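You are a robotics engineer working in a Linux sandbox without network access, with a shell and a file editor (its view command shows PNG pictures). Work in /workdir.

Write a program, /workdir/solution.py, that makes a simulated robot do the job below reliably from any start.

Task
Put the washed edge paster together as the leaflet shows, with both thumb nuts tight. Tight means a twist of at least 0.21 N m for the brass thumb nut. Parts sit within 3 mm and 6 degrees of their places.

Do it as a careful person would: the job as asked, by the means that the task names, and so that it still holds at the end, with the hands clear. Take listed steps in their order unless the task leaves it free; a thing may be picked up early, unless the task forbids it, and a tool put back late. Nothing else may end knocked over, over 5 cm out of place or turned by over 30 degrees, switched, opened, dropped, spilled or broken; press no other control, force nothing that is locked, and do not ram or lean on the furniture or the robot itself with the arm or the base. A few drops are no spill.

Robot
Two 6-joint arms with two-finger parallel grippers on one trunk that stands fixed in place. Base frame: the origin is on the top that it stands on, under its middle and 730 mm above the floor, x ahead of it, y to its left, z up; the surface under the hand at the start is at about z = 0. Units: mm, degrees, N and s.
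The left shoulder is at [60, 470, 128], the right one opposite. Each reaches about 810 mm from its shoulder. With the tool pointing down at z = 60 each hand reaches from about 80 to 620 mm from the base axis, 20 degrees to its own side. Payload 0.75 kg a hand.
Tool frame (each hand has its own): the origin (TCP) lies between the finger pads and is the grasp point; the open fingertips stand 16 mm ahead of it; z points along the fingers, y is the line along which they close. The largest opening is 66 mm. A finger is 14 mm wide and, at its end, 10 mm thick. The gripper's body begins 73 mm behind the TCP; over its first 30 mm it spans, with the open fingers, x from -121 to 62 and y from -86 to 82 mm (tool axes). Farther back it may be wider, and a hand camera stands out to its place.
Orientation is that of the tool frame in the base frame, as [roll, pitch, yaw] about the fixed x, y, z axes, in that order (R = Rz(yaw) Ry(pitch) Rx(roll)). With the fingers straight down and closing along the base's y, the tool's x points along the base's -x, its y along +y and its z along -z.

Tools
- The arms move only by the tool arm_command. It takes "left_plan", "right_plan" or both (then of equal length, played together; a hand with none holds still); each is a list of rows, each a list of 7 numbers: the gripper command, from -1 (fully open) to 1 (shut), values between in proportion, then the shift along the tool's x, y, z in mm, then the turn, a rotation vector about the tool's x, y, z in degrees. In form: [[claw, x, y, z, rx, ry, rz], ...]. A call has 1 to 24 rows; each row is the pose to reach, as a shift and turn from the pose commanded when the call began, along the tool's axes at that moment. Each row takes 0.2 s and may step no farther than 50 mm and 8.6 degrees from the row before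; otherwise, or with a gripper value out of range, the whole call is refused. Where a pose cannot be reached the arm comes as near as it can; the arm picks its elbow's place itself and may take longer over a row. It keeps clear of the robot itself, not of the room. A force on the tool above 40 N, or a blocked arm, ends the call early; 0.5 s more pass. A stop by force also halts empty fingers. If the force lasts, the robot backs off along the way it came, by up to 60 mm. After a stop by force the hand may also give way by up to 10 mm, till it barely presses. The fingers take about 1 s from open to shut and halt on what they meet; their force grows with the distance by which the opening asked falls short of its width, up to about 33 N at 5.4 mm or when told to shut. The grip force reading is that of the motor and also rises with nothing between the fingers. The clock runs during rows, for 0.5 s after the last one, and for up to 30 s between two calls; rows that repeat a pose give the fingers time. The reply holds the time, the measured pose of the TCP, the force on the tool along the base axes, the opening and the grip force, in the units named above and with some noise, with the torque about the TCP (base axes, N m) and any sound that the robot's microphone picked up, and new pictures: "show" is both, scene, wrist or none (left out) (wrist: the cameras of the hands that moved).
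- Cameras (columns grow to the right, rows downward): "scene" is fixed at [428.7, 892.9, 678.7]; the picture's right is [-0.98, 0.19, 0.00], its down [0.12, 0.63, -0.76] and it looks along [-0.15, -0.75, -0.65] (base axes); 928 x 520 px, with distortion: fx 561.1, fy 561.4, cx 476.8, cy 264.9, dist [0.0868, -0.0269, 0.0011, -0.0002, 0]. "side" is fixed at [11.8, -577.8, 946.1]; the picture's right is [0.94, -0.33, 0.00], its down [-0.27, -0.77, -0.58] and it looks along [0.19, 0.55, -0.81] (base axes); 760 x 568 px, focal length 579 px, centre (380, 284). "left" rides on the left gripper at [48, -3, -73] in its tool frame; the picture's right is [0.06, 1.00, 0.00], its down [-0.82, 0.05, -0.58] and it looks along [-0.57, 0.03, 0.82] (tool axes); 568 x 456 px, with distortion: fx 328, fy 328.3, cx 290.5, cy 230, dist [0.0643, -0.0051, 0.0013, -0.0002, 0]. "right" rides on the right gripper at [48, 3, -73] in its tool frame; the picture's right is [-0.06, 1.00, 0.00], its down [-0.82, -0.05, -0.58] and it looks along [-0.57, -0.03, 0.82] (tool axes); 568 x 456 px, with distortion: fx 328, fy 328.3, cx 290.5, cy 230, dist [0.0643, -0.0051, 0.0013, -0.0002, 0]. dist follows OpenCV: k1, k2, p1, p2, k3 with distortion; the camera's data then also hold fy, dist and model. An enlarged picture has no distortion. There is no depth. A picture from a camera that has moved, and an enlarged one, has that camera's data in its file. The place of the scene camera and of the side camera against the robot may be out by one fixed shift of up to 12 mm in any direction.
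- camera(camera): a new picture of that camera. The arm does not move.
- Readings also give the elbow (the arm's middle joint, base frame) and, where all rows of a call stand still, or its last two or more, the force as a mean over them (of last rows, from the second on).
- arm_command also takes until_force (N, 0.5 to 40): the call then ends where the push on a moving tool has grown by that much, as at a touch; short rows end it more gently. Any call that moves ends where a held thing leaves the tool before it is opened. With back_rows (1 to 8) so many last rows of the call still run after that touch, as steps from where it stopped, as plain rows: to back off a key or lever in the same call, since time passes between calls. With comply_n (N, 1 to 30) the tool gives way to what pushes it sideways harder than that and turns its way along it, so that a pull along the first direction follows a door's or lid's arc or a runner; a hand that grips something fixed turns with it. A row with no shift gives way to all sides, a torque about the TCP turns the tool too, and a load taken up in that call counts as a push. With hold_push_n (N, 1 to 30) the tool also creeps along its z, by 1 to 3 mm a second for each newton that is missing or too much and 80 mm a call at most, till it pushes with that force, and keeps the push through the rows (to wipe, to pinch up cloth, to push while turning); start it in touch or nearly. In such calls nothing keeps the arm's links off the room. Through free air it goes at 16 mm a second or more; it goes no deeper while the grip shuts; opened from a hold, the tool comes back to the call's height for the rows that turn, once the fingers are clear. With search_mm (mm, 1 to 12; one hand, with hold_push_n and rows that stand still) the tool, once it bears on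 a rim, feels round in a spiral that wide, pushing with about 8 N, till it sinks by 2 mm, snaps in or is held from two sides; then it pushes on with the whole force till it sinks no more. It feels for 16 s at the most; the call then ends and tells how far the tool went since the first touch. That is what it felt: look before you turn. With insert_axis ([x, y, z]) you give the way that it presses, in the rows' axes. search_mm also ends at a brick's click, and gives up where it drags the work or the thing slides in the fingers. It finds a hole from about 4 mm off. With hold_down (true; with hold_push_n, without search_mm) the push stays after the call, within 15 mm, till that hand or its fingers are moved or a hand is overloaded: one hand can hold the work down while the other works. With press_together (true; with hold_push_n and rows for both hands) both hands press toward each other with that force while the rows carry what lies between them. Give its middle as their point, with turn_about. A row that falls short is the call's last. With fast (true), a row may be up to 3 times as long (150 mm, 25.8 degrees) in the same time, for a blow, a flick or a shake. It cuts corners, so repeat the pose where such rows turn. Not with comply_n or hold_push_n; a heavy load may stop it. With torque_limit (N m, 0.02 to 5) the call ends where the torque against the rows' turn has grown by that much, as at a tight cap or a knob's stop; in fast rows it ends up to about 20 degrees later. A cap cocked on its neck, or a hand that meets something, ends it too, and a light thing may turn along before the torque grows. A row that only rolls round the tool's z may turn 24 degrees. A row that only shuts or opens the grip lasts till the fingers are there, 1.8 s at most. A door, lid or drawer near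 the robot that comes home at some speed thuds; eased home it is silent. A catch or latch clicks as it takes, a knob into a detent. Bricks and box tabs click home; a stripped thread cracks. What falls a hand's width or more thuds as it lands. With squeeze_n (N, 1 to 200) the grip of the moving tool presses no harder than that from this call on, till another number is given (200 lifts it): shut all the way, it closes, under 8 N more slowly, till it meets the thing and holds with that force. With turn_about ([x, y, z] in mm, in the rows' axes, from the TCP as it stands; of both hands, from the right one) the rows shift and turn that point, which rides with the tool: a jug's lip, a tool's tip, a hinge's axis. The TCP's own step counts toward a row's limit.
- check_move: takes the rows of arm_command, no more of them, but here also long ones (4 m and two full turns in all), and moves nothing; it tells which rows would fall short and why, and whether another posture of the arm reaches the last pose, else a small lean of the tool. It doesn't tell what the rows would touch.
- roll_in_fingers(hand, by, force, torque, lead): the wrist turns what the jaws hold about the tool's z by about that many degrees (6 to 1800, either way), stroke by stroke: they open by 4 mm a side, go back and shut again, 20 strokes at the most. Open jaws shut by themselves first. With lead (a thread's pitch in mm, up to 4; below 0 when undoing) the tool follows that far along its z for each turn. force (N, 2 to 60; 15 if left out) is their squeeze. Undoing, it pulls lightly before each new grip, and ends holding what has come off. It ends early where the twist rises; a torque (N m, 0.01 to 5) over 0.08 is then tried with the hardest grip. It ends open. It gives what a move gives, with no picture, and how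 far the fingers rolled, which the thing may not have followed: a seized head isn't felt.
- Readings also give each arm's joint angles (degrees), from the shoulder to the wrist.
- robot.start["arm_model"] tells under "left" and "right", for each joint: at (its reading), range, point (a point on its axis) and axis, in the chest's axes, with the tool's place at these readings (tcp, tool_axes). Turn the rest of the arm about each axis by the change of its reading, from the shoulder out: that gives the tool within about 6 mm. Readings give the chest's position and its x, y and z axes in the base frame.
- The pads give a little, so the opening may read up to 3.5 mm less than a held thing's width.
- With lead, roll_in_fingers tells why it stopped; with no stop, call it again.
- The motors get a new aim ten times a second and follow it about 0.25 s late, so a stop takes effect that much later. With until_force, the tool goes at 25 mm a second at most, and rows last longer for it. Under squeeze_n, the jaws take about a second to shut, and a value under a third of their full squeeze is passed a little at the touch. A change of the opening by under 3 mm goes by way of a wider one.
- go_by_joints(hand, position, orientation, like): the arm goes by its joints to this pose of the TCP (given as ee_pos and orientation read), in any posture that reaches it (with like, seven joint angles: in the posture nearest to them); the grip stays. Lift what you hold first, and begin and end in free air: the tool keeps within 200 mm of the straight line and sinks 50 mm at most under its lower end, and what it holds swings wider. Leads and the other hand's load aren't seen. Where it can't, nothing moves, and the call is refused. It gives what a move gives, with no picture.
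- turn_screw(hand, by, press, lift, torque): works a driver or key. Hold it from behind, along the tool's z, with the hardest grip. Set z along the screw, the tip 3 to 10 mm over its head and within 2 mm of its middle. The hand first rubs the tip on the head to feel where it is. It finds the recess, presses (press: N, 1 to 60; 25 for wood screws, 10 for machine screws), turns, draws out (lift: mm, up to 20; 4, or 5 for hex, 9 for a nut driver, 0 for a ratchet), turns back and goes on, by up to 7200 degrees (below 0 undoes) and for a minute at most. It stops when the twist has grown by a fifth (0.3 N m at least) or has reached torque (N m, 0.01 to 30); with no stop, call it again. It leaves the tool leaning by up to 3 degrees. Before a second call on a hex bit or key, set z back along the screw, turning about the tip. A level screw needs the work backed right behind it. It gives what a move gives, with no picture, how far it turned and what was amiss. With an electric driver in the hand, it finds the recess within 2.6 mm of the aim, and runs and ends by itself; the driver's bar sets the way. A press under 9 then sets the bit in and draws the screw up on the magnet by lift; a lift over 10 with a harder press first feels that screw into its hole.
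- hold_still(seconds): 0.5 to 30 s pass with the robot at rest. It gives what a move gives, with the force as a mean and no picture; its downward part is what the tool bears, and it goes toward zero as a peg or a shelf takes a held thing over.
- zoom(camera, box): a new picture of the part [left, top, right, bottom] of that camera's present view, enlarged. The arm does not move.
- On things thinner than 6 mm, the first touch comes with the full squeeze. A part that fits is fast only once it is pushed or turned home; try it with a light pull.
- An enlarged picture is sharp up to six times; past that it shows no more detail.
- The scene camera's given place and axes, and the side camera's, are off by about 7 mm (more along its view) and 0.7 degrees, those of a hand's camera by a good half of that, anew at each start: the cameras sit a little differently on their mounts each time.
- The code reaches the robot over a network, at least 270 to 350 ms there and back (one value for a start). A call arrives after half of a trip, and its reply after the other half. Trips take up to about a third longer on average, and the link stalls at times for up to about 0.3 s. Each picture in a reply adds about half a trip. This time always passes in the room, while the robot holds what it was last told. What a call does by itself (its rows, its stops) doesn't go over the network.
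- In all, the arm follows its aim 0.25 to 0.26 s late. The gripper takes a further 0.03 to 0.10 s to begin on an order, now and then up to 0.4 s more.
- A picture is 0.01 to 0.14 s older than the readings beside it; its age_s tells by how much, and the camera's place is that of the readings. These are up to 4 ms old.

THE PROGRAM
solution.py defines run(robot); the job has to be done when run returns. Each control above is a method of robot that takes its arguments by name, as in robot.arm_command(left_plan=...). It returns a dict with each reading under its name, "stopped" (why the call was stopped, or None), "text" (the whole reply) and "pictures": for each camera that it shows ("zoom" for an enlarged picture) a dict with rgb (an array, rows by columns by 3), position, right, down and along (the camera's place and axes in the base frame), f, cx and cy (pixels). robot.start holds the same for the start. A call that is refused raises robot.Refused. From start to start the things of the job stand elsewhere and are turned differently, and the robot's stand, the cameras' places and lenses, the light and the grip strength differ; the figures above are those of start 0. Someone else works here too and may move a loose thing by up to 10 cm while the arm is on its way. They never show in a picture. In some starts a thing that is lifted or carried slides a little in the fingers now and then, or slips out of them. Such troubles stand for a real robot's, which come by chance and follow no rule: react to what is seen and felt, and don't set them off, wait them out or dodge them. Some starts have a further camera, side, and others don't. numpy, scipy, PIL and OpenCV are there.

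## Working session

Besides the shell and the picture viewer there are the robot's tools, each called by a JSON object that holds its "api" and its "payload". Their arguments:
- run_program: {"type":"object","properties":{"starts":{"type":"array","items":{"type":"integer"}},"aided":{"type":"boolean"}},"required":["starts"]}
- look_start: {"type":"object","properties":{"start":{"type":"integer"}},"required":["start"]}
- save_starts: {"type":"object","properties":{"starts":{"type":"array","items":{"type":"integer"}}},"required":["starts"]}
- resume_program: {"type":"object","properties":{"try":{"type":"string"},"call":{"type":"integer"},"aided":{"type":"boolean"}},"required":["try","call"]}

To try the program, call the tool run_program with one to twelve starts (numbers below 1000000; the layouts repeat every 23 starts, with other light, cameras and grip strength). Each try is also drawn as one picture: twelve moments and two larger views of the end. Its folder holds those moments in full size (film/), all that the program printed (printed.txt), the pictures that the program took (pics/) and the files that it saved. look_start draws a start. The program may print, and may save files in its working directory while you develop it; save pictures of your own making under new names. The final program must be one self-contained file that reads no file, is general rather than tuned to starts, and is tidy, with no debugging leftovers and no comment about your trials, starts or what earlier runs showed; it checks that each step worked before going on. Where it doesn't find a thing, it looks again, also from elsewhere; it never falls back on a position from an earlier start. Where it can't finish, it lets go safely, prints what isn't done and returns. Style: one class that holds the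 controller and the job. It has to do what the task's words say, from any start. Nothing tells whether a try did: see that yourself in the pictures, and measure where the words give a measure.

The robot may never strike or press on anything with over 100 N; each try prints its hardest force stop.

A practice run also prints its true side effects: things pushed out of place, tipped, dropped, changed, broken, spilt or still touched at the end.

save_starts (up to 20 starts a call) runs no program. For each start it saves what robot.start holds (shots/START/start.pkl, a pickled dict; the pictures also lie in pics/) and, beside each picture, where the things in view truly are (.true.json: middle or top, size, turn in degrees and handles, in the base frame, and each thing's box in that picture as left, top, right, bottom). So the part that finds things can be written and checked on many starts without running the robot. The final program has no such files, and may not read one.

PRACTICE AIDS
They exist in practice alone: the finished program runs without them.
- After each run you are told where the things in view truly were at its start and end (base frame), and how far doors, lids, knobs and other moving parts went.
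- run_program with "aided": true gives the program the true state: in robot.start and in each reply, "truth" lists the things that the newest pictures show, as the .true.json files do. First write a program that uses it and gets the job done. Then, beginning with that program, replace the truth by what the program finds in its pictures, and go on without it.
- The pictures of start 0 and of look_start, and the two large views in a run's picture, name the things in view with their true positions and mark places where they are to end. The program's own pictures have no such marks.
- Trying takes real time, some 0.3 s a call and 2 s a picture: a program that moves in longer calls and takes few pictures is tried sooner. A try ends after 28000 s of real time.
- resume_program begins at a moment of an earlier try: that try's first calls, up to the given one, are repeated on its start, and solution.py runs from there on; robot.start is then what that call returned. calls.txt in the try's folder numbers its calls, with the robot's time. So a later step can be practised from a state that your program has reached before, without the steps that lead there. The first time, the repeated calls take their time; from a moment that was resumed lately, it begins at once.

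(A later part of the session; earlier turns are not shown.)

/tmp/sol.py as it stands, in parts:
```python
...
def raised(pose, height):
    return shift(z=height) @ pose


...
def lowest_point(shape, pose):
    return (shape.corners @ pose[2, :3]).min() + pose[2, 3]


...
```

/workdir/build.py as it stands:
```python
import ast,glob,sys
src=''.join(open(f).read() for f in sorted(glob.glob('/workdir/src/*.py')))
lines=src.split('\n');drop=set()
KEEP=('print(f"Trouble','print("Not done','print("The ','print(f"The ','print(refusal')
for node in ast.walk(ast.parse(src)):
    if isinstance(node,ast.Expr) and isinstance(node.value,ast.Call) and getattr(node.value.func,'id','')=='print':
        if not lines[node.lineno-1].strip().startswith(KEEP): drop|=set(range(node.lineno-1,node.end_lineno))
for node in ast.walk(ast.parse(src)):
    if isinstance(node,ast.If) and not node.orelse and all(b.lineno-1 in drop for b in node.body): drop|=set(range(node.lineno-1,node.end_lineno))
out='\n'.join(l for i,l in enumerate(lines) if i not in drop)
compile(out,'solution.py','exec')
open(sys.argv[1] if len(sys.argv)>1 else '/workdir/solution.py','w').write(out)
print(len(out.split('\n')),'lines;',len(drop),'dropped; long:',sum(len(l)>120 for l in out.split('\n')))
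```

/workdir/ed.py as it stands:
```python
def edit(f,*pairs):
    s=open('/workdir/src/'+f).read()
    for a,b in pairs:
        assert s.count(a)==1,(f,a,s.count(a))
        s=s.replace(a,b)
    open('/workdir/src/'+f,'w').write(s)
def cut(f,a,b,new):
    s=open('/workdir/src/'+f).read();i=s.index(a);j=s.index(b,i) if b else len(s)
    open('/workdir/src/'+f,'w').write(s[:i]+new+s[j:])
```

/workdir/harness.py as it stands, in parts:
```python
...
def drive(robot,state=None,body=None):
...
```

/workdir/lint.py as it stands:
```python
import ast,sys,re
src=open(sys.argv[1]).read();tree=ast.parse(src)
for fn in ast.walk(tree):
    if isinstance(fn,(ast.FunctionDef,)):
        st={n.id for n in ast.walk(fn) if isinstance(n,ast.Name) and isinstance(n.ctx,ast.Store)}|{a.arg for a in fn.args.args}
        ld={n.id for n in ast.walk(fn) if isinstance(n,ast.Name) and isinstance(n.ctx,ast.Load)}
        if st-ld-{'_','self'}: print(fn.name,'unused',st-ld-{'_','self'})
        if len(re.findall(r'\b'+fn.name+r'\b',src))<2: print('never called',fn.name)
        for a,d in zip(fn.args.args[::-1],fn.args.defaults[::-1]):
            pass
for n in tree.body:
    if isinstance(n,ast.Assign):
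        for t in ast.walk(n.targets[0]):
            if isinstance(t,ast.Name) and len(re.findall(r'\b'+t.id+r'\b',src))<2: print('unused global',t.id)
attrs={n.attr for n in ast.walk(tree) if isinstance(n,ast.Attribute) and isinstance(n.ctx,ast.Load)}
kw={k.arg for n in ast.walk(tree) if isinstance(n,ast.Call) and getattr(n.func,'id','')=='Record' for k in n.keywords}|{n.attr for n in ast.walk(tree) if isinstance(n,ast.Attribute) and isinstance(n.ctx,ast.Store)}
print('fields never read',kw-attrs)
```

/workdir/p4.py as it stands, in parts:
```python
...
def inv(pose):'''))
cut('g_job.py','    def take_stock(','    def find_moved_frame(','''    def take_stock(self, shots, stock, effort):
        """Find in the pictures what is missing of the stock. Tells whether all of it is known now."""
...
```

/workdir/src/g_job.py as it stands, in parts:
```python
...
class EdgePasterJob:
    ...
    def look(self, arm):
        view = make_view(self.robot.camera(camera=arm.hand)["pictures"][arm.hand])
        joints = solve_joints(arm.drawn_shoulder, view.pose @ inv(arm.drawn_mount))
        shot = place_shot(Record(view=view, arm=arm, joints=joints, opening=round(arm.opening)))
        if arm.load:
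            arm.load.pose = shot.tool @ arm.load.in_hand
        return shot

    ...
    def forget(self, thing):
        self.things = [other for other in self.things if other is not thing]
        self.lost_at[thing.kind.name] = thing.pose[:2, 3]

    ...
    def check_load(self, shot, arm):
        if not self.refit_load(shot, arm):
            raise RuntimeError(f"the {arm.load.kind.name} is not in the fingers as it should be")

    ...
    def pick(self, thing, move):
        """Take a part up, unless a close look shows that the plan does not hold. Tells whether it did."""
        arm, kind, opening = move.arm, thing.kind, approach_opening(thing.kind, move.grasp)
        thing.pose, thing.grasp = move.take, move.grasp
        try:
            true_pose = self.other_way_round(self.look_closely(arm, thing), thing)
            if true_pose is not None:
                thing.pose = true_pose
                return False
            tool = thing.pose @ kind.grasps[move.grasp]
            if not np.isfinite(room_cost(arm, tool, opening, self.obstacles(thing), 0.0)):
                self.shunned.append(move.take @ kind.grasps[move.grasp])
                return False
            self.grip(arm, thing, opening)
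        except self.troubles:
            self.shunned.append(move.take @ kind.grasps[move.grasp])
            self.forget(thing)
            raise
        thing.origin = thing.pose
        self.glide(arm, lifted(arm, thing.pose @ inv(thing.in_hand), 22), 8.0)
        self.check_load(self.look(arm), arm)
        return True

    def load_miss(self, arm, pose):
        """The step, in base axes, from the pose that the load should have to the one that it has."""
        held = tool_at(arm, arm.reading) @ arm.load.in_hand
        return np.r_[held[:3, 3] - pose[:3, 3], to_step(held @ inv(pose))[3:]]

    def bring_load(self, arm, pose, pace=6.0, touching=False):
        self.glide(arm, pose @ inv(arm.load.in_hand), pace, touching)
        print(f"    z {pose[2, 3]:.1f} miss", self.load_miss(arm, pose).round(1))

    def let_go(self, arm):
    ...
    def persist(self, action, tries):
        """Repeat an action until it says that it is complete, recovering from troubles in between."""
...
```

```bash
cd /workdir; grep -h "SAID" runs/05[457]*/log.txt | sed 's/.*SAID [0-9]* //; s/[0-9.]\+/N/g' | cut -c1-110 | sort | uniq -c | sort -rn | head; python3 - <<'E'
from ed import *
edit('g_job.py',('''        self.check_load(self.look(arm), arm)
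        return True
''','''        self.check_load(self.look(arm), arm)
        if (thing.in_hand @ kind.grasps[move.grasp])[2, 3] > 8:
            print(f"The {kind.name} has slid to the fingertips, and is set down again.")
            self.bring_load(arm, raised(thing.pose, lowest_point(kind.shape, thing.origin)
                                        - lowest_point(kind.shape, thing.pose)))
            self.let_go(arm)
            self.forget(thing)
        return arm.load is thing
'''),('''        """Take a part up, unless a close look shows that the plan does not hold. Tells whether it did."""''',
'''        """Take a part up, unless a close look shows that the plan does not hold. Tells whether it is held well."""'''))
E
grep -n "== call" runs/057_start152/log.txt | head -6
cat > solution.py <<'E'
exec(open('/workdir/harness.py').read())
def body(job): print('The end',job.persist(functools.partial(job.advance,*STEPS[1]),12))
def run(robot): drive(robot, state='/workdir/runs/057_start152/f/state81.pkl', body=body)
E
```

```text
     38 stopped in row N (right hand): the torque grew by the amount asked; the commanded pose is now the measured one
     19 stopped in row N (left hand): the torque grew by the amount asked; the commanded pose is now the measured one
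      6 stopped in row N (right hand): the held thing left the tool; the commanded pose is now the measured one
      6 stopped in row N (left hand): the held thing left the tool; the commanded pose is now the measured one
      1 heard: thud stopped in row N (right hand): the held thing left the tool; the commanded pose is now the measure
      1 heard: thud
33:== call 50 t=120.7 trough
57:== call 78 t=203.0 trough
60:== call 81 t=207.4 trough
61:== call 81 t=207.4 brass bearing
83:== call 112 t=261.2 brass bearing
86:== call 115 t=265.3 brass bearing
```

{"api": "resume_program", "payload": {"try": "057_start152", "call": 81, "aided": true}}

```text
start 152: the program ran to its end; ended at 416 s after 123 calls; force stops 0; side effects: none; picture: runs/058_start152/film.png
truly, at the start (base frame, mm): edge paster frame middle [400.0, -23.0, 59.0], turned 103.0 degrees; white paste trough middle [232.0, 171.0, 13.0], turned -117.0 degrees; brass bearing middle [446.0, 214.0, 12.0], turned 132.0 degrees; blue bearing middle [319.0, 424.0, 17.0], turned 5.0 degrees; keeper plate middle [241.0, -92.0, 6.0], turned -91.0 degrees; brass bearing middle [73.0, 185.0, 12.0], turned 58.0 degrees; blue bearing middle [127.0, 20.0, 17.0], turned -71.0 degrees; keeper plate middle [276.0, -316.0, 6.0], turned -12.0 degrees; steel paste roller middle [399.0, -267.0, 34.0], turned -101.0 degrees; grey rubber roller middle [247.0, -291.0, 15.0], turned 71.0 degrees; red paste wiper middle [122.0, -47.0, 38.0], turned 164.0 degrees; yellow feed table middle [408.0, 347.0, 39.0], turned -24.0 degrees; brass thumb nut middle [236.0, -147.0, 9.0], turned -133.0 degrees; brass thumb nut middle [222.0, -465.0, 9.0], turned 140.0 degrees; roller cradle middle [435.0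, -264.0, 18.0], turned -101.0 degrees; leaflet middle [624.0, -50.0, 133.0], turned -90.0 degrees
truly, at the end (base frame, mm): edge paster frame middle [400.0, -23.0, 59.0], turned 103.0 degrees; white paste trough middle [392.0, -25.0, 27.0], turned 103.0 degrees; brass bearing middle [374.0, 51.0, 46.0], turned 103.0 degrees; blue bearing middle [319.0, 424.0, 17.0], turned 5.0 degrees; keeper plate middle [241.0, -92.0, 6.0], turned -91.0 degrees; brass bearing middle [409.0, -102.0, 46.0], turned 103.0 degrees; blue bearing middle [127.0, 20.0, 17.0], turned -71.0 degrees; keeper plate middle [276.0, -316.0, 6.0], turned -12.0 degrees; steel paste roller middle [399.0, -267.0, 34.0], turned -101.0 degrees; grey rubber roller middle [247.0, -291.0, 15.0], turned 71.0 degrees; red paste wiper middle [122.0, -47.0, 38.0], turned 164.0 degrees; yellow feed table middle [408.0, 347.0, 39.0], turned -24.0 degrees; brass thumb nut middle [236.0, -147.0, 9.0], turned -133.0 degrees; brass thumb nut middle [222.0, -465.0, 9.0], turned 140.0 degrees; leaflet middle [624.0, -50.0, 133.0], turned -90.0 degrees; roller cradle middle [435.0, -264.0, 18.0], turned -101.0 degrees
The brass bearing has slid to the fingertips, and is set down again.
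The end True 
real 136 cpu 19 calls 204
```

```bash
cd /workdir; head -22 runs/058_start152/log.txt | cut -c1-150
```

```text
== call 81 t=0 brass bearing
brass bearing: left hand, cost 0.5, to the frame
[1][2]  brass bearing: 0.80 of 400 [-0.5 -1.1 -1.2 -0.3  0.  -0.1]
  at the part [ 0.3 -0.2 -0.9  0.   0.1 -0.2]
  closed to 25.7 on 26
[3][4]  held brass bearing: 0.85 of 400 [-2.5  0.2 20.5 -0.  -2.2 -0.4] 25.4
The brass bearing has slid to the fingertips, and is set down again.
    z -0.5 miss [-0.4 -0.4  0.9 -0.1 -0.1 -0. ]
== call 102 t=236.8 brass bearing
  brass bearing: 0.84@[448. 217.  -0.] 0.60@[448. 217.  24.] 0.52@[439. 226.  12.]
brass bearing: left hand, cost 0.5, to the frame
[5][6]  brass bearing: 0.81 of 400 [ 0.4 -0.4 -1.3 -0.3  0.   0.3]
  at the part [ 0.2  0.5 -0.9 -0.2  0.   0. ]
  closed to 25.4 on 26
[7][8]  held brass bearing: 0.83 of 400 [-1.9  0.3 -0.8  0.1  0.3 -0.3] 25.4
  vantage [52]
[9][10]  held brass bearing: 0.83 of 400 [-0.1  0.   0.   0.1  0.6 -0.1] 25.4
[11][12]  frame: 0.86 of 400 [ 0.2  0.1  0.5 -0.   0.  -0.1]
  room 5.3
    z 106.4 miss [ 0.  -0.5  1.8 -0.3 -0.5 -0.1]
[13][14]  held brass bearing: 0.82 of 400 [-0.  -0.   0.  -0.2  0.  -0. ] 25.4
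[15][16]  frame: 0.72 of 400 [ 0.1 -0.2  0.3  0.   0.1 -0. ]
```

```bash
cd /workdir; python3 build.py; python3 lint.py solution.py; mkdir -p old/c12; cp src/*.py old/c12/; cp solution.py old/final1.py; grep -n "print(" solution.py; grep -n "open(\|pickle\|import\|truth\|/workdir" solution.py; grep -n "#" solution.py | grep -v "# ----"
```

```text
2503 lines; 26 dropped; long: 0
never called __init__
fields never read {None}
2118:            print(f"The {kind.name} has slid to the fingertips, and is set down again.")
2302:        print(f"The {kind.name} does not sit right.")
2476:                print(f"Trouble: {trouble}.")
2496:            print("Not done:", ", ".join(kind.name for kind, _, _ in steps))
2498:            print("The edge paster is put together, and both thumb nuts are tight.")
7:import functools
8:import itertools
9:from types import SimpleNamespace as Record
11:import cv2
12:import numpy as np
13:from scipy.ndimage import gaussian_filter1d, label, maximum_filter1d
14:from scipy.spatial import ConvexHull
15:from scipy.spatial.transform import Rotation
307:    # A face seen at a grazing angle mirrors what is behind it, and a hole shows it: their colour is not to be trusted.
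675:# The leaflet's steps: the part, its places in the frame, and the height of its origin where it first meets the frame.
685:# Where a part does not go in, it is tried again at these offsets: across the fingers, and from finger to finger.
688:# A nut drops to its place above, and is screwed down from there onto the keeper plate.
690:# How many there are of each kind, in the order in which they are best told apart.
700:# Where leaflets may stand. The hands never look from there, and keep out of it until the job's own has been found.
714:# How far each hidden error may be: the joints' zeros, the shoulder's pose, the hand's pose on the wrist.
1526:    # An upright nut also fits on one that lies boss up, but not the other way round.
1833:        # Leaning far back, the upper arm falls to the other side of its play, which it never does at work.
```

{"api": "run_program", "payload": {"starts": [159,160,161,162,163,164,165,166,167,168]}}

```text
start 159: the program ran to its end; ended at 1185 s after 619 calls; force stops 0; side effects: none; picture: runs/059_start159/film.png
truly, at the start (base frame, mm): edge paster frame middle [224.0, 8.0, 59.0], turned 106.0 degrees; white paste trough middle [267.0, 206.0, 13.0], turned -171.0 degrees; brass bearing middle [397.0, 22.0, 12.0], turned -51.0 degrees; blue bearing middle [311.0, 494.0, 17.0], turned 116.0 degrees; keeper plate middle [444.0, -106.0, 6.0], turned -129.0 degrees; brass bearing middle [364.0, 156.0, 12.0], turned 173.0 degrees; blue bearing middle [462.0, 101.0, 17.0], turned -85.0 degrees; keeper plate middle [230.0, -216.0, 6.0], turned -64.0 degrees; steel paste roller middle [310.0, -483.0, 21.0], turned 121.0 degrees; grey rubber roller middle [449.0, -168.0, 17.0], turned -78.0 degrees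; red paste wiper middle [171.0, 206.0, 38.0], turned -109.0 degrees; yellow feed table middle [429.0, 265.0, 39.0], turned 9.0 degrees; brass thumb nut middle [43.0, -243.0, 9.0], turned -57.0 degrees; brass thumb nut middle [570.0, -268.0, 9.0], turned 23.0 degrees; roller cradle middle [377.0, -269.0, 18.0], turned -91.0 degrees; leaflet middle [612.0, 3.0, 133.0], turned -86.0 degrees
truly, at the end (base frame, mm): edge paster frame middle [224.0, 8.0, 59.0], turned 106.0 degrees; white paste trough middle [216.0, 7.0, 27.0], turned 107.0 degrees; brass bearing middle [238.0, -69.0, 46.0], turned -73.0 degrees; blue bearing middle [193.0, 81.0, 75.0], turned -74.0 degrees; keeper plate middle [193.0, 80.0, 99.0], turned -74.0 degrees; brass bearing middle [193.0, 81.0, 46.0], turned -73.0 degrees; blue bearing middle [238.0, -70.0, 75.0], turned -74.0 degrees; keeper plate middle [238.0, -68.0, 99.0], turned -73.0 degrees; steel paste roller middle [213.0, 15.0, 52.0], turned 107.0 degrees; grey rubber roller middle [216.0, 5.0, 86.0], turned 106.0 degrees; red paste wiper middle [181.0, -4.0, 52.0], turned 106.0 degrees; yellow feed table middle [264.0, 21.0, 53.0], turned 106.0 degrees; brass thumb nut middle [216.0, -75.0, 113.0], turned -8.0 degrees; brass thumb nut middle [172.0, 74.0, 113.0], turned 53.0 degrees; letter a block middle [323.0, 586.0, 14.0], turned -90.0 degrees; letter e block middle [255.0, 586.0, 14.0], turned -96.0 degrees
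The edge paster is put together, and both thumb nuts are tight.

start 160: the program ran to its end; ended at 1216 s after 598 calls; force stops 0; side effects: none; picture: runs/059_start160/film.png
truly, at the start (base frame, mm): edge paster frame middle [294.0, 24.0, 59.0], turned -85.0 degrees; white paste trough middle [104.0, 13.0, 13.0], turned -62.0 degrees; brass bearing middle [361.0, 276.0, 12.0], turned -27.0 degrees; blue bearing middle [325.0, 367.0, 17.0], turned -69.0 degrees; keeper plate middle [438.0, 101.0, 6.0], turned 49.0 degrees; brass bearing middle [92.0, 171.0, 12.0], turned -122.0 degrees; blue bearing middle [285.0, 233.0, 17.0], turned -70.0 degrees; keeper plate middle [439.0, -109.0, 6.0], turned -145.0 degrees; steel paste roller middle [388.0, -281.0, 34.0], turned -74.0 degrees; grey rubber roller middle [204.0, -291.0, 15.0], turned 122.0 degrees; red paste wiper middle [407.0, 402.0, 38.0], turned -80.0 degrees; yellow feed table middle [543.0, 302.0, 39.0], turned -25.0 degrees; brass thumb nut middle [194.0, -343.0, 9.0], turned -2.0 degrees; brass thumb nut middle [163.0, -96.0, 9.0], turned 111.0 degrees; roller cradle middle [419.0, -261.0, 18.0], turned -74.0 degrees; leaflet middle [616.0, -10.0, 133.0], turned -89.0 degrees
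truly, at the end (base frame, mm): edge paster frame middle [294.0, 25.0, 59.0], turned -85.0 degrees; white paste trough middle [301.0, 25.0, 27.0], turned 95.0 degrees; brass bearing middle [295.0, 104.0, 46.0], turned -85.0 degrees; blue bearing middle [308.0, -53.0, 75.0], turned 95.0 degrees; keeper plate middle [295.0, 102.0, 99.0], turned -85.0 degrees; brass bearing middle [308.0, -53.0, 46.0], turned 95.0 degrees; blue bearing middle [295.0, 104.0, 75.0], turned 95.0 degrees; keeper plate middle [308.0, -52.0, 99.0], turned -85.0 degrees; steel paste roller middle [302.0, 16.0, 52.0], turned -85.0 degrees; grey rubber roller middle [301.0, 25.0, 86.0], turned -85.0 degrees; red paste wiper middle [338.0, 28.0, 52.0], turned -85.0 degrees; yellow feed table middle [251.0, 22.0, 53.0], turned -85.0 degrees; brass thumb nut middle [331.0, -50.0, 113.0], turned 137.0 degrees; brass thumb nut middle [318.0, 105.0, 113.0], turned 118.0 degrees; letter a block middle [323.0, 586.0, 14.0], turned -90.0 degrees; letter e block middle [255.0, 586.0, 14.0], turned -96.0 degrees
The edge paster is put together, and both thumb nuts are tight.

start 161: the program ran to its end; ended at 1364 s after 746 calls; force stops 0; side effects: none; picture: runs/059_start161/film.png
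truly, at the start (base frame, mm): edge paster frame middle [329.0, 101.0, 59.0], turned 171.0 degrees; white paste trough middle [240.0, 433.0, 13.0], turned 95.0 degrees; brass bearing middle [66.0, 139.0, 12.0], turned -67.0 degrees; blue bearing middle [450.0, 336.0, 17.0], turned 89.0 degrees; keeper plate middle [196.0, -53.0, 6.0], turned 14.0 degrees; brass bearing middle [85.0, 196.0, 12.0], turned 81.0 degrees; blue bearing middle [149.0, 157.0, 17.0], turned 165.0 degrees; keeper plate middle [455.0, -298.0, 6.0], turned 29.0 degrees; steel paste roller middle [268.0, -259.0, 34.0], turned -99.0 degrees; grey rubber roller middle [423.0, -123.0, 15.0], turned 89.0 degrees; red paste wiper middle [400.0, 522.0, 38.0], turned -145.0 degrees; yellow feed table middle [375.0, 274.0, 39.0], turned -71.0 degrees; brass thumb nut middle [316.0, -430.0, 9.0], turned 77.0 degrees; brass thumb nut middle [390.0, -123.0, 9.0], turned -177.0 degrees; leaflet middle [574.0, 50.0, 133.0], turned -90.0 degrees; roller cradle middle [304.0, -255.0, 18.0], turned -99.0 degrees
truly, at the end (base frame, mm): edge paster frame middle [329.0, 101.0, 59.0], turned 171.0 degrees; white paste trough middle [328.0, 92.0, 27.0], turned 171.0 degrees; brass bearing middle [250.0, 105.0, 46.0], turned -9.0 degrees; blue bearing middle [405.0, 81.0, 75.0], turned 171.0 degrees; keeper plate middle [405.0, 81.0, 99.0], turned 171.0 degrees; brass bearing middle [405.0, 81.0, 46.0], turned 171.0 degrees; blue bearing middle [250.0, 105.0, 75.0], turned 171.0 degrees; keeper plate middle [251.0, 104.0, 99.0], turned -9.0 degrees; steel paste roller middle [316.0, 95.0, 52.0], turned 171.0 degrees; grey rubber roller middle [328.0, 93.0, 86.0], turned 171.0 degrees; red paste wiper middle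 [322.0, 56.0, 52.0], turned 171.0 degrees; yellow feed table middle [335.0, 143.0, 53.0], turned 171.0 degrees; brass thumb nut middle [401.0, 58.0, 113.0], turned -82.0 degrees; brass thumb nut middle [247.0, 82.0, 113.0], turned 169.0 degrees; letter a block middle [273.0, 636.0, 14.0], turned -90.0 degrees; brown bag bundle middle [140.0, -650.0, 71.0], turned -90.0 degrees
Trouble: the keeper plate has left the fingers.
Trouble: the right hand was held up: stopped in row 1 (right hand): the held thing left the tool; the commanded pose is now the measured one.
The edge paster is put together, and both thumb nuts are tight.

start 162: the program ran to its end; ended at 1310 s after 706 calls; force stops 0; side effects: none; picture: runs/059_start162/film.png
truly, at the start (base frame, mm): edge paster frame middle [258.0, 18.0, 59.0], turned -174.0 degrees; white paste trough middle [294.0, 238.0, 13.0], turned 25.0 degrees; brass bearing middle [377.0, 366.0, 12.0], turned 37.0 degrees; blue bearing middle [167.0, 364.0, 17.0], turned -93.0 degrees; keeper plate middle [425.0, -7.0, 6.0], turned 124.0 degrees; brass bearing middle [477.0, 66.0, 12.0], turned -82.0 degrees; blue bearing middle [404.0, 168.0, 17.0], turned 2.0 degrees; keeper plate middle [200.0, -279.0, 6.0], turned -2.0 degrees; steel paste roller middle [394.0, -250.0, 34.0], turned -84.0 degrees; grey rubber roller middle [188.0, -175.0, 15.0], turned 178.0 degrees; red paste wiper middle [196.0, 202.0, 38.0], turned -109.0 degrees; yellow feed table middle [425.0, 255.0, 39.0], turned 19.0 degrees; brass thumb nut middle [305.0, -253.0, 9.0], turned -25.0 degrees; brass thumb nut middle [218.0, -108.0, 9.0], turned -156.0 degrees; roller cradle middle [428.0, -236.0, 18.0], turned -84.0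 degrees; leaflet middle [624.0, 7.0, 133.0], turned -90.0 degrees
truly, at the end (base frame, mm): edge paster frame middle [258.0, 18.0, 59.0], turned -174.0 degrees; white paste trough middle [259.0, 10.0, 27.0], turned -174.0 degrees; brass bearing middle [181.0, 1.0, 46.0], turned 6.0 degrees; blue bearing middle [181.0, 1.0, 75.0], turned -174.0 degrees; keeper plate middle [336.0, 19.0, 99.0], turned -174.0 degrees; brass bearing middle [337.0, 18.0, 46.0], turned -174.0 degrees; blue bearing middle [337.0, 18.0, 75.0], turned 6.0 degrees; keeper plate middle [182.0, 0.0, 99.0], turned 6.0 degrees; steel paste roller middle [250.0, 9.0, 52.0], turned -174.0 degrees; grey rubber roller middle [260.0, 10.0, 86.0], turned 6.0 degrees; red paste wiper middle [262.0, -26.0, 52.0], turned -174.0 degrees; yellow feed table middle [253.0, 60.0, 53.0], turned -174.0 degrees; brass thumb nut middle [339.0, -5.0, 113.0], turned 22.0 degrees; brass thumb nut middle [184.0, -22.0, 113.0], turned -55.0 degrees; letter a block middle [323.0, 586.0, 14.0], turned -90.0 degrees; letter h block middle [323.0, 648.0, 14.0], turned -82.0 degrees
Trouble: the right hand was held up: stopped in row 10 (right hand): the held thing left the tool; the commanded pose is now the measured one.
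The edge paster is put together, and both thumb nuts are tight.

start 163: the program ran to its end; ended at 1298 s after 646 calls; force stops 0; side effects: none; picture: runs/059_start163/film.png
truly, at the start (base frame, mm): edge paster frame middle [359.0, 34.0, 59.0], turned 97.0 degrees; white paste trough middle [389.0, 228.0, 13.0], turned 122.0 degrees; brass bearing middle [229.0, 332.0, 12.0], turned -159.0 degrees; blue bearing middle [408.0, 361.0, 17.0], turned -89.0 degrees; keeper plate middle [284.0, -132.0, 6.0], turned -120.0 degrees; brass bearing middle [216.0, 210.0, 12.0], turned 4.0 degrees; blue bearing middle [113.0, 30.0, 17.0], turned -51.0 degrees; keeper plate middle [100.0, -246.0, 6.0], turned -83.0 degrees; steel paste roller middle [266.0, -376.0, 21.0], turned -91.0 degrees; grey rubber roller middle [501.0, -339.0, 15.0], turned 85.0 degrees; red paste wiper middle [195.0, 9.0, 38.0], turned -50.0 degrees; yellow feed table middle [513.0, 431.0, 39.0], turned 4.0 degrees; brass thumb nut middle [274.0, -221.0, 9.0], turned -38.0 degrees; brass thumb nut middle [375.0, -390.0, 9.0], turned 141.0 degrees; roller cradle middle [395.0, -270.0, 18.0], turned -90.0 degrees; leaflet middle [614.0, -8.0, 133.0], turned -88.0 degrees
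truly, at the end (base frame, mm): edge paster frame middle [359.0, 34.0, 59.0], turned 97.0 degrees; white paste trough middle [351.0, 34.0, 27.0], turned 97.0 degrees; brass bearing middle [361.0, -45.0, 46.0], turned 97.0 degrees; blue bearing middle [341.0, 111.0, 75.0], turned 97.0 degrees; keeper plate middle [340.0, 111.0, 99.0], turned -83.0 degrees; brass bearing middle [341.0, 111.0, 46.0], turned -83.0 degrees; blue bearing middle [361.0, -44.0, 75.0], turned 97.0 degrees; keeper plate middle [362.0, -43.0, 99.0], turned 98.0 degrees; steel paste roller middle [350.0, 42.0, 52.0], turned 97.0 degrees; grey rubber roller middle [352.0, 33.0, 86.0], turned -83.0 degrees; red paste wiper middle [315.0, 28.0, 52.0], turned 97.0 degrees; yellow feed table middle [401.0, 40.0, 53.0], turned 97.0 degrees; brass thumb nut middle [339.0, -47.0, 113.0], turned 157.0 degrees; brass thumb nut middle [318.0, 108.0, 113.0], turned -85.0 degrees; letter a block middle [323.0, 586.0, 14.0], turned -90.0 degrees; letter e block middle [255.0, 586.0, 14.0], turned -96.0 degrees
Trouble: the brass bearing is not where it was.
Trouble: something is in the way of the left hand.
The edge paster is put together, and both thumb nuts are tight.

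start 164: the program ran to its end; ended at 1282 s after 784 calls; force stops 0; side effects: none; picture: runs/059_start164/film.png
truly, at the start (base frame, mm): edge paster frame middle [352.0, -127.0, 59.0], turned -91.0 degrees; white paste trough middle [153.0, -108.0, 13.0], turned -71.0 degrees; brass bearing middle [242.0, 84.0, 12.0], turned -27.0 degrees; blue bearing middle [78.0, 45.0, 17.0], turned -41.0 degrees; keeper plate middle [160.0, -260.0, 6.0], turned 82.0 degrees; brass bearing middle [288.0, 200.0, 12.0], turned -165.0 degrees; blue bearing middle [229.0, 9.0, 17.0], turned -44.0 degrees; keeper plate middle [194.0, -436.0, 6.0], turned -2.0 degrees; steel paste roller middle [296.0, -487.0, 21.0], turned 100.0 degrees; grey rubber roller middle [483.0, -434.0, 15.0], turned -93.0 degrees; red paste wiper middle [445.0, 308.0, 38.0], turned 25.0 degrees; yellow feed table middle [233.0, 335.0, 39.0], turned -111.0 degrees; brass thumb nut middle [204.0, -341.0, 9.0], turned -1.0 degrees; brass thumb nut middle [208.0, -540.0, 9.0], turned -155.0 degrees; letter a block middle [323.0, 486.0, 14.0], turned -90.0 degrees; roller cradle middle [395.0, -370.0, 18.0], turned -90.0 degrees
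truly, at the end (base frame, mm): edge paster frame middle [351.0, -127.0, 59.0], turned -91.0 degrees; white paste trough middle [360.0, -127.0, 27.0], turned -91.0 degrees; brass bearing middle [358.0, -206.0, 46.0], turned -91.0 degrees; blue bearing middle [358.0, -205.0, 75.0], turned -91.0 degrees; keeper plate middle [359.0, -206.0, 99.0], turned 89.0 degrees; brass bearing middle [361.0, -49.0, 46.0], turned 89.0 degrees; blue bearing middle [361.0, -49.0, 75.0], turned 89.0 degrees; keeper plate middle [361.0, -49.0, 99.0], turned 89.0 degrees; steel paste roller middle [359.0, -138.0, 52.0], turned -91.0 degrees; grey rubber roller middle [359.0, -128.0, 86.0], turned -91.0 degrees; red paste wiper middle [396.0, -129.0, 52.0], turned -91.0 degrees; yellow feed table middle [310.0, -127.0, 53.0], turned -92.0 degrees; brass thumb nut middle [381.0, -206.0, 113.0], turned 40.0 degrees; brass thumb nut middle [384.0, -50.0, 113.0], turned 42.0 degrees; letter a block middle [323.0, 486.0, 14.0], turned -90.0 degrees; letter h block middle [323.0, 548.0, 14.0], turned -82.0 degrees
The edge paster is put together, and both thumb nuts are tight.

start 165: the program ran to its end; ended at 1230 s after 726 calls; force stops 0; side effects: none; picture: runs/059_start165/film.png
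truly, at the start (base frame, mm): edge paster frame middle [229.0, -85.0, 59.0], turned -10.0 degrees; white paste trough middle [236.0, 163.0, 13.0], turned -57.0 degrees; brass bearing middle [221.0, 255.0, 12.0], turned 154.0 degrees; blue bearing middle [401.0, 169.0, 17.0], turned 99.0 degrees; keeper plate middle [76.0, -293.0, 6.0], turned 12.0 degrees; brass bearing middle [135.0, 358.0, 12.0], turned 158.0 degrees; blue bearing middle [18.0, 142.0, 17.0], turned -99.0 degrees; keeper plate middle [179.0, -369.0, 6.0], turned -115.0 degrees; steel paste roller middle [329.0, -359.0, 34.0], turned -87.0 degrees; grey rubber roller middle [390.0, -138.0, 15.0], turned -94.0 degrees; red paste wiper middle [373.0, 61.0, 38.0], turned 157.0 degrees; yellow feed table middle [346.0, 314.0, 39.0], turned 22.0 degrees; brass thumb nut middle [240.0, -508.0, 9.0], turned 97.0 degrees; brass thumb nut middle [151.0, -283.0, 9.0], turned -72.0 degrees; letter a block middle [273.0, 536.0, 14.0], turned -90.0 degrees; letter e block middle [205.0, 536.0, 14.0], turned -96.0 degrees
truly, at the end (base frame, mm): edge paster frame middle [229.0, -86.0, 59.0], turned -10.0 degrees; white paste trough middle [230.0, -79.0, 27.0], turned 170.0 degrees; brass bearing middle [154.0, -65.0, 46.0], turned 170.0 degrees; blue bearing middle [153.0, -65.0, 75.0], turned -10.0 degrees; keeper plate middle [154.0, -65.0, 99.0], turned -10.0 degrees; brass bearing middle [307.0, -93.0, 46.0], turned -10.0 degrees; blue bearing middle [307.0, -93.0, 75.0], turned -10.0 degrees; keeper plate middle [306.0, -93.0, 99.0], turned 170.0 degrees; steel paste roller middle [240.0, -81.0, 52.0], turned -10.0 degrees; grey rubber roller middle [231.0, -79.0, 86.0], turned 170.0 degrees;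 red paste wiper middle [236.0, -43.0, 52.0], turned -10.0 degrees; yellow feed table middle [221.0, -127.0, 53.0], turned -10.0 degrees; brass thumb nut middle [311.0, -70.0, 113.0], turned -83.0 degrees; brass thumb nut middle [158.0, -42.0, 113.0], turned 68.0 degrees; letter a block middle [273.0, 536.0, 14.0], turned -90.0 degrees; roller cradle middle [363.0, -347.0, 18.0], turned -87.0 degrees
The edge paster is put together, and both thumb nuts are tight.

start 166: the program ran to its end; ended at 3539 s after 1340 calls; force stops 11, the hardest at 64 N; side effects: ws leaflet was pushed out of place; picture: runs/059_start166/film.png
truly, at the start (base frame, mm): edge paster frame middle [311.0, -67.0, 59.0], turned -90.0 degrees; white paste trough middle [152.0, 167.0, 13.0], turned 21.0 degrees; brass bearing middle [297.0, 89.0, 12.0], turned -34.0 degrees; blue bearing middle [101.0, 340.0, 17.0], turned 12.0 degrees; keeper plate middle [218.0, -281.0, 6.0], turned -168.0 degrees; brass bearing middle [329.0, 153.0, 12.0], turned 119.0 degrees; blue bearing middle [448.0, -34.0, 17.0], turned 169.0 degrees; keeper plate middle [492.0, -416.0, 6.0], turned -128.0 degrees; steel paste roller middle [335.0, -399.0, 34.0], turned -99.0 degrees; grey rubber roller middle [526.0, -498.0, 15.0], turned -149.0 degrees; red paste wiper middle [111.0, -142.0, 38.0], turned 170.0 degrees; yellow feed table middle [520.0, 247.0, 39.0], turned 99.0 degrees; brass thumb nut middle [328.0, -248.0, 9.0], turned -122.0 degrees; brass thumb nut middle [205.0, -427.0, 9.0], turned -139.0 degrees; letter a block middle [323.0, 486.0, 14.0], turned -90.0 degrees; letter h block middle [323.0, 548.0, 14.0], turned -82.0 degrees
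truly, at the end (base frame, mm): edge paster frame middle [311.0, -67.0, 59.0], turned -90.0 degrees; white paste trough middle [320.0, -67.0, 27.0], turned 89.0 degrees; brass bearing middle [319.0, -146.0, 46.0], turned 90.0 degrees; blue bearing middle [320.0, 12.0, 75.0], turned -90.0 degrees; keeper plate middle [320.0, -144.0, 99.0], turned 89.0 degrees; brass bearing middle [320.0, 11.0, 46.0], turned 90.0 degrees; blue bearing middle [319.0, -145.0, 75.0], turned -90.0 degrees; keeper plate middle [531.0, -336.0, 11.0], turned 64.0 degrees; steel paste roller middle [320.0, -78.0, 52.0], turned -90.0 degrees; grey rubber roller middle [320.0, -66.0, 86.0], turned -90.0 degrees; red paste wiper middle [111.0, -142.0, 38.0], turned 170.0 degrees; yellow feed table middle [520.0, 247.0, 39.0], turned 99.0 degrees; brass thumb nut middle [328.0, -248.0, 9.0], turned -122.0 degrees; brass thumb nut middle [205.0, -427.0, 9.0], turned -139.0 degrees; letter a block middle [323.0, 486.0, 14.0], turned -90.0 degrees; letter h block middle [323.0, 548.0, 14.0], turned -82.0 degrees
 the keeper plate is not where it was.
Trouble: the left hand was held up: stopped in row 17 (left hand): the force on the tool passed its limit at 40 N (the readings are from after the stop); the commanded pose is now the measured one.
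Trouble: the left hand was held up: stopped in row 6 (left hand): the force on the tool passed its limit at 47 N (the readings are from after the stop); the commanded pose is now the measured one.
Trouble: the left hand was held up: stopped in row 13 (left hand): the force on the tool passed its limit at 40 N (the readings are from after the stop); the commanded pose is now the measured one.
Trouble: the left hand was held up: stopped in row 19 (left hand): the force on the tool passed its limit at 44 N (the readings are from after the stop); the commanded pose is now the measured one.
Trouble: something is in the way of the left hand.
Trouble: the keeper plate was not found.
Trouble: the left hand was held up: stopped in row 12 (left hand): the force on the tool passed its limit at 44 N (the readings are from after the stop); the commanded pose is now the measured one.
Trouble: the left hand was held up: stopped in row 12 (left hand): the force on the tool passed its limit at 49 N (the readings are from after the stop); the commanded pose is now the measured one.
Trouble: the keeper plate was not found.
Trouble: the keeper plate was not found.
Trouble: the left hand was held up: stopped in row 22 (left hand): the force on the tool passed its limit at 52 N (the readings are from after the stop); the commanded pose is now the measured one.
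Trouble: the keeper plate was not found.
Trouble: the keeper plate was not found.
Trouble: the keeper plate was not found.
Trouble: the keeper plate was not found.
Trouble: the left hand was held up: stopped in row 3 (left hand): the force on the tool passed its limit at 46 N (the readings are from after the stop); the commanded pose is now the measured one.
Trouble: something is in the way of the left hand.
Trouble: the left hand was held up: stopped in row 16 (left hand): the force on the tool passed its limit at 64 N (the readings are from after the stop); the commanded pose is now the measured one.
Trouble: the keeper plate was not found.
Trouble: the left hand was held up: stopped in row 17 (left hand): the force on the tool passed its limit at 43 N (the readings are from after the stop); the commanded pose is now the measured one.
Not done: keeper plate, thumb nut, feed table, wiper

start 167: the program ran to its end; ended at 1401 s after 832 calls; force stops 0; side effects: none; picture: runs/059_start167/film.png
truly, at the start (base frame, mm): edge paster frame middle [312.0, -50.0, 59.0], turned -90.0 degrees; white paste trough middle [160.0, 123.0, 13.0], turned -143.0 degrees; brass bearing middle [440.0, 164.0, 12.0], turned -172.0 degrees; blue bearing middle [177.0, 226.0, 17.0], turned 125.0 degrees; keeper plate middle [159.0, -268.0, 6.0], turned 131.0 degrees; brass bearing middle [248.0, 274.0, 12.0], turned -69.0 degrees; blue bearing middle [162.0, 370.0, 17.0], turned 110.0 degrees; keeper plate middle [194.0, -424.0, 6.0], turned -100.0 degrees; steel paste roller middle [405.0, -339.0, 34.0], turned -94.0 degrees; grey rubber roller middle [453.0, -103.0, 15.0], turned -71.0 degrees; red paste wiper middle [397.0, 257.0, 38.0], turned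 -147.0 degrees; yellow feed table middle [293.0, 426.0, 39.0], turned -101.0 degrees; brass thumb nut middle [237.0, -205.0, 9.0], turned -24.0 degrees; brass thumb nut middle [134.0, -144.0, 9.0], turned 133.0 degrees; leaflet middle [624.0, -50.0, 133.0], turned -90.0 degrees; roller cradle middle [440.0, -332.0, 18.0], turned -94.0 degrees
truly, at the end (base frame, mm): edge paster frame middle [311.0, -50.0, 59.0], turned -90.0 degrees; white paste trough middle [320.0, -51.0, 27.0], turned 90.0 degrees; brass bearing middle [320.0, 28.0, 46.0], turned 90.0 degrees; blue bearing middle [320.0, 28.0, 75.0], turned 90.0 degrees; keeper plate middle [319.0, -128.0, 99.0], turned -90.0 degrees; brass bearing middle [319.0, -129.0, 46.0], turned 90.0 degrees; blue bearing middle [319.0, -129.0, 75.0], turned 90.0 degrees; keeper plate middle [320.0, 27.0, 99.0], turned 90.0 degrees; steel paste roller middle [320.0, -61.0, 52.0], turned -90.0 degrees; grey rubber roller middle [320.0, -51.0, 86.0], turned -90.0 degrees; red paste wiper middle [355.0, -50.0, 52.0], turned -90.0 degrees; yellow feed table middle [269.0, -50.0, 53.0], turned -90.0 degrees; brass thumb nut middle [342.0, -129.0, 113.0], turned 166.0 degrees; brass thumb nut middle [343.0, 27.0, 113.0], turned -157.0 degrees; letter a block middle [323.0, 536.0, 14.0], turned -90.0 degrees; letter e block middle [255.0, 536.0, 14.0], turned -96.0 degrees
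Trouble: the brass bearing is not where it was.
The edge paster is put together, and both thumb nuts are tight.

start 168: the program ran to its end; ended at 1206 s after 638 calls; force stops 0; side effects: none; picture: runs/059_start168/film.png
truly, at the start (base frame, mm): edge paster frame middle [273.0, 30.0, 59.0], turned -84.0 degrees; white paste trough middle [323.0, 211.0, 13.0], turned -137.0 degrees; brass bearing middle [106.0, 115.0, 12.0], turned -137.0 degrees; blue bearing middle [460.0, 172.0, 17.0], turned -15.0 degrees; keeper plate middle [98.0, -148.0, 6.0], turned 147.0 degrees; brass bearing middle [432.0, 106.0, 12.0], turned -115.0 degrees; blue bearing middle [236.0, 441.0, 17.0], turned 174.0 degrees; keeper plate middle [453.0, -172.0, 6.0], turned 122.0 degrees; steel paste roller middle [515.0, -338.0, 26.0], turned -29.0 degrees; grey rubber roller middle [188.0, -289.0, 15.0], turned 51.0 degrees; red paste wiper middle [289.0, 321.0, 38.0], turned 142.0 degrees; yellow feed table middle [468.0, 333.0, 39.0], turned -123.0 degrees; brass thumb nut middle [377.0, -154.0, 9.0], turned -80.0 degrees; brass thumb nut middle [139.0, -272.0, 9.0], turned -27.0 degrees; leaflet middle [625.0, 33.0, 133.0], turned -90.0 degrees; roller cradle middle [420.0, -310.0, 18.0], turned -90.0 degrees
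truly, at the end (base frame, mm): edge paster frame middle [273.0, 30.0, 59.0], turned -84.0 degrees; white paste trough middle [282.0, 32.0, 27.0], turned -84.0 degrees; brass bearing middle [289.0, -47.0, 46.0], turned 96.0 degrees; blue bearing middle [274.0, 108.0, 75.0], turned 96.0 degrees; keeper plate middle [273.0, 108.0, 99.0], turned -84.0 degrees; brass bearing middle [273.0, 109.0, 46.0], turned -84.0 degrees; blue bearing middle [290.0, -46.0, 75.0], turned 96.0 degrees; keeper plate middle [290.0, -46.0, 99.0], turned -83.0 degrees; steel paste roller middle [282.0, 21.0, 52.0], turned -84.0 degrees; grey rubber roller middle [282.0, 31.0, 86.0], turned -84.0 degrees; red paste wiper middle [318.0, 34.0, 52.0], turned -84.0 degrees; yellow feed table middle [231.0, 26.0, 53.0], turned -84.0 degrees; brass thumb nut middle [313.0, -44.0, 113.0], turned -9.0 degrees; brass thumb nut middle [296.0, 111.0, 113.0], turned 32.0 degrees; letter a block middle [323.0, 586.0, 14.0], turned -90.0 degrees; letter e block middle [255.0, 586.0, 14.0], turned -96.0 degrees
Trouble: the left hand was held up: stopped in row 9 (left hand): the held thing left the tool; the commanded pose is now the measured one.
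The edge paster is put together, and both thumb nuts are tight.
```

```bash
cd /workdir; cut -c1-130 runs/059_start166/printed.txt | head -20; ls runs/059_start166; ls runs/059_start166/pics | wc -l; head -3 runs/059_start166/calls.txt; grep -n -i "stop" runs/059_start166/calls.txt | head
```

```text
Trouble: the brass bearing is not where it was.
Trouble: the brass bearing has left the fingers.
Trouble: the left hand was held up: stopped in row 1 (left hand): the held thing left the tool; the commanded pose is now the meas
Trouble: the right hand was held up: stopped in row 10 (right hand): the held thing left the tool; the commanded pose is now the m
Trouble: the right hand was held up: stopped in row 10 (right hand): the held thing left the tool; the commanded pose is now the m
Trouble: the keeper plate is not where it was.
Trouble: the left hand was held up: stopped in row 17 (left hand): the force on the tool passed its limit at 40 N (the readings ar
Trouble: the left hand was held up: stopped in row 6 (left hand): the force on the tool passed its limit at 47 N (the readings are
Trouble: the left hand was held up: stopped in row 13 (left hand): the force on the tool passed its limit at 40 N (the readings ar
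Trouble: the left hand was held up: stopped in row 19 (left hand): the force on the tool passed its limit at 44 N (the readings ar
Trouble: something is in the way of the left hand.
Trouble: the keeper plate was not found.
Trouble: the left hand was held up: stopped in row 12 (left hand): the force on the tool passed its limit at 44 N (the readings ar
Trouble: the left hand was held up: stopped in row 12 (left hand): the force on the tool passed its limit at 49 N (the readings ar
Trouble: the keeper plate was not found.
Trouble: the keeper plate was not found.
Trouble: the left hand was held up: stopped in row 22 (left hand): the force on the tool passed its limit at 52 N (the readings ar
Trouble: the keeper plate was not found.
Trouble: the keeper plate was not found.
Trouble: the keeper plate was not found.
calls.txt
film
film.png
pics
printed.txt
solution.py
850
1 1.0 s go_by_joints
2 4.0 s arm_command
3 5.0 s go_by_joints
```

View /workdir/runs/059_start166/film.png

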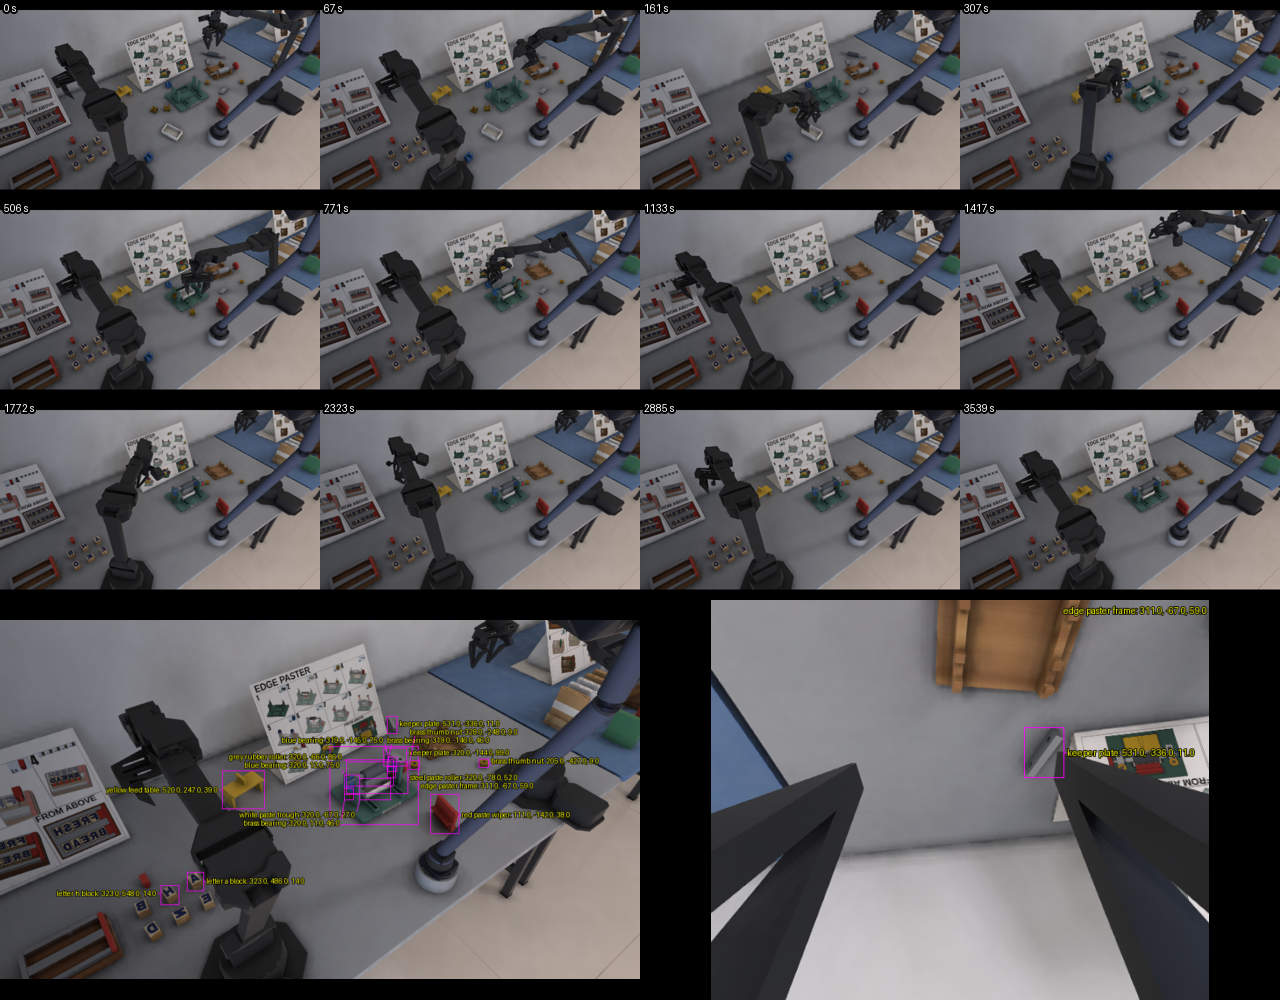

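{"api": "save_starts", "payload": {"starts": [166]}}

```text
shots/166: start.pkl, pics/000_scene.true.json, pics/000_right.true.json, pics/000_left.true.json, pics/000_side.true.json
```

```bash
cd /workdir; ls runs/059_start166/pics | grep png | head -30 | tr '\n' ' '; cat runs/059_start166/pics/*2_left.json | head -c 600; cat t13.py | head -40; awk '{printf "%s:%s ",$1,substr($4,1,3)}' runs/059_start166/calls.txt | cut -c1-700
```

```text
000_left.png 000_right.png 000_scene.png 000_side.png 007_left.png 010_left.png 012_left.png 015_left.png 019_left.png 022_left.png 024_left.png 028_right.png 031_right.png 033_right.png 039_right.png 041_right.png 044_right.png 047_right.png 049_right.png 052_right.png 054_right.png 058_left.png 061_left.png 063_left.png 069_left.png 080_left.png 082_left.png 086_left.png 1000_left.png 1002_left.png {"position": [230.3, 96.9, 319.3], "right": [-0.8659, -0.5002, -0.0065], "down": [-0.4734, 0.8235, -0.3128], "along": [0.1619, -0.2677, -0.9498], "f": 328.0, "cx": 290.5, "cy": 230.0, "fy": 328.3, "dist": [0.0643, -0.0051, 0.0013, -0.0002, 0], "model": "radial", "age_s": 0.016}{"position": [164.5, 29.0, 319.0], "right": [-0.3892, 0.7986, -0.4591], "down": [0.6634, 0.5887, 0.4617], "along": [0.639, -0.1248, -0.7589], "f": 328.0, "cx": 290.5, "cy": 230.0, "fy": 328.3, "dist": [0.0643, -0.0051, 0.0013, -0.0002, 0], "model": "radial", "age_s": 0.037}{"position": [317.8, -114.6, 235.9], "right": [-exec(open('/workdir/dev.py').read())
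NAMES={'trough':TROUGH,'brass bearing':BRASS_BEARING,'blue bearing':BLUE_BEARING,'steel':STEEL_ROLLER,'rubber':RUBBER_ROLLER,'keeper':KEEPER,'thumb':NUT,'feed':FEED_TABLE,'wiper':WIPER,'frame':FRAME,'cradle':CRADLE,'leaflet':LEAFLET}
def thing_of(t):
    for n,k in NAMES.items():
        if n in t['name']:
            R=turn(Z,t['yaw'])
            if k is STEEL_ROLLER and t['centre'][2]<24:R=R@turn(Y,-3.2)
            if k is WIPER and t['centre'][2]<30:R=R@WIPER.rests[1]
            P=shift(*t['centre'])@R@shift(*-k.shape.middle)
            if k in(FRAME,CRADLE,LEAFLET):P[2,3]=0
            if k is WIPER:P[2,3]-=lowest_point(k.shape,P)
            return make_thing(k,P)
def truth_things(s):
    out=[]
    for f in glob.glob(f'/workdir/shots/{s}/pics/*.true.json'):
        for t in json.load(open(f))['things']:
            th=thing_of(t)
            if th and not any(o.kind is th.kind and np.linalg.norm(o.pose[:3,3]-th.pose[:3,3])<5 for o in out):out.append(th)
    return out
if __name__=='__main__':
  import io,contextlib
  for s in map(int,sys.argv[1:]):
    st=pickle.load(open(f'shots/{s}/start.pkl','rb'));job=EdgePasterJob(Record(start=st,Refused=KeyError));job.things=truth_things(s)
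    if not job.known(LEAFLET):job.things.append(make_thing(LEAFLET,shift(620,0,0)@turn(Z,-90)))
    job.frame=job.known(FRAME)[0];line=[];t0=time.time()
    for kind,seats,entry in STEPS:
        seats=list(seats)
        for k in range(6):
            c=[t for t in job.known(kind) if t.seat is None]
            if not c or not seats:break
            try:
                with contextlib.redirect_stdout(io.StringIO()): th,seat,m=job.plan_move(c,seats,entry)
            except RuntimeError: line.append(kind.name[:5]+' FAIL');break
            tilt=lambda P:int(np.degrees(np.arccos(min(1,-(P@kind.grasps[m.grasp])[2,2]))))
            line.append(kind.name[:3]+f' {"" if m.target.seat else "R"}{m.arm.hand[0]}{m.cost:.0f}/{tilt(m.take)}')
            th.pose=m.leave
            if m.target.seat:
                th.seat=seat;seats.remove(seat)
                if kind is NUT:
                    try:k=job.plan_strokes(th);line[-1]+=f'[{k.arm.hand[0]}{k.last-k.first} e{k.start[2]:.0f}]'
1:go_ 2:arm 3:go_ 4:arm 5:arm 6:cam 7:arm 8:cam 9:arm 10:cam 11:arm 12:cam 13:arm 14:arm 15:cam 16:arm 17:cam 18:arm 19:cam 20:arm 21:arm 22:cam 23:arm 24:cam 25:arm 26:cam 27:arm 28:arm 29:arm 30:cam 31:arm 32:cam 33:arm 34:cam 35:arm 36:cam 37:arm 38:cam 39:arm 40:cam 41:arm 42:cam 43:arm 44:arm 45:cam 46:arm 47:cam 48:arm 49:cam 50:arm 51:che 52:arm 53:arm 54:cam 55:arm 56:arm 57:arm 58:arm 59:arm 60:arm 61:arm 62:arm 63:cam 64:arm 65:cam 66:arm 67:arm 68:cam 69:arm 70:arm 71:arm 72:arm 73:arm 74:arm 75:arm 76:arm 77:arm 78:arm 79:arm 80:arm 81:arm 82:arm 83:cam 84:arm 85:arm 86:cam 87:arm 88:arm 89:arm 90:arm 91:arm 92:arm 93:arm 94:arm 95:cam 96:arm 97:cam 98:arm 99:arm 100:cam 101:arm 
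```

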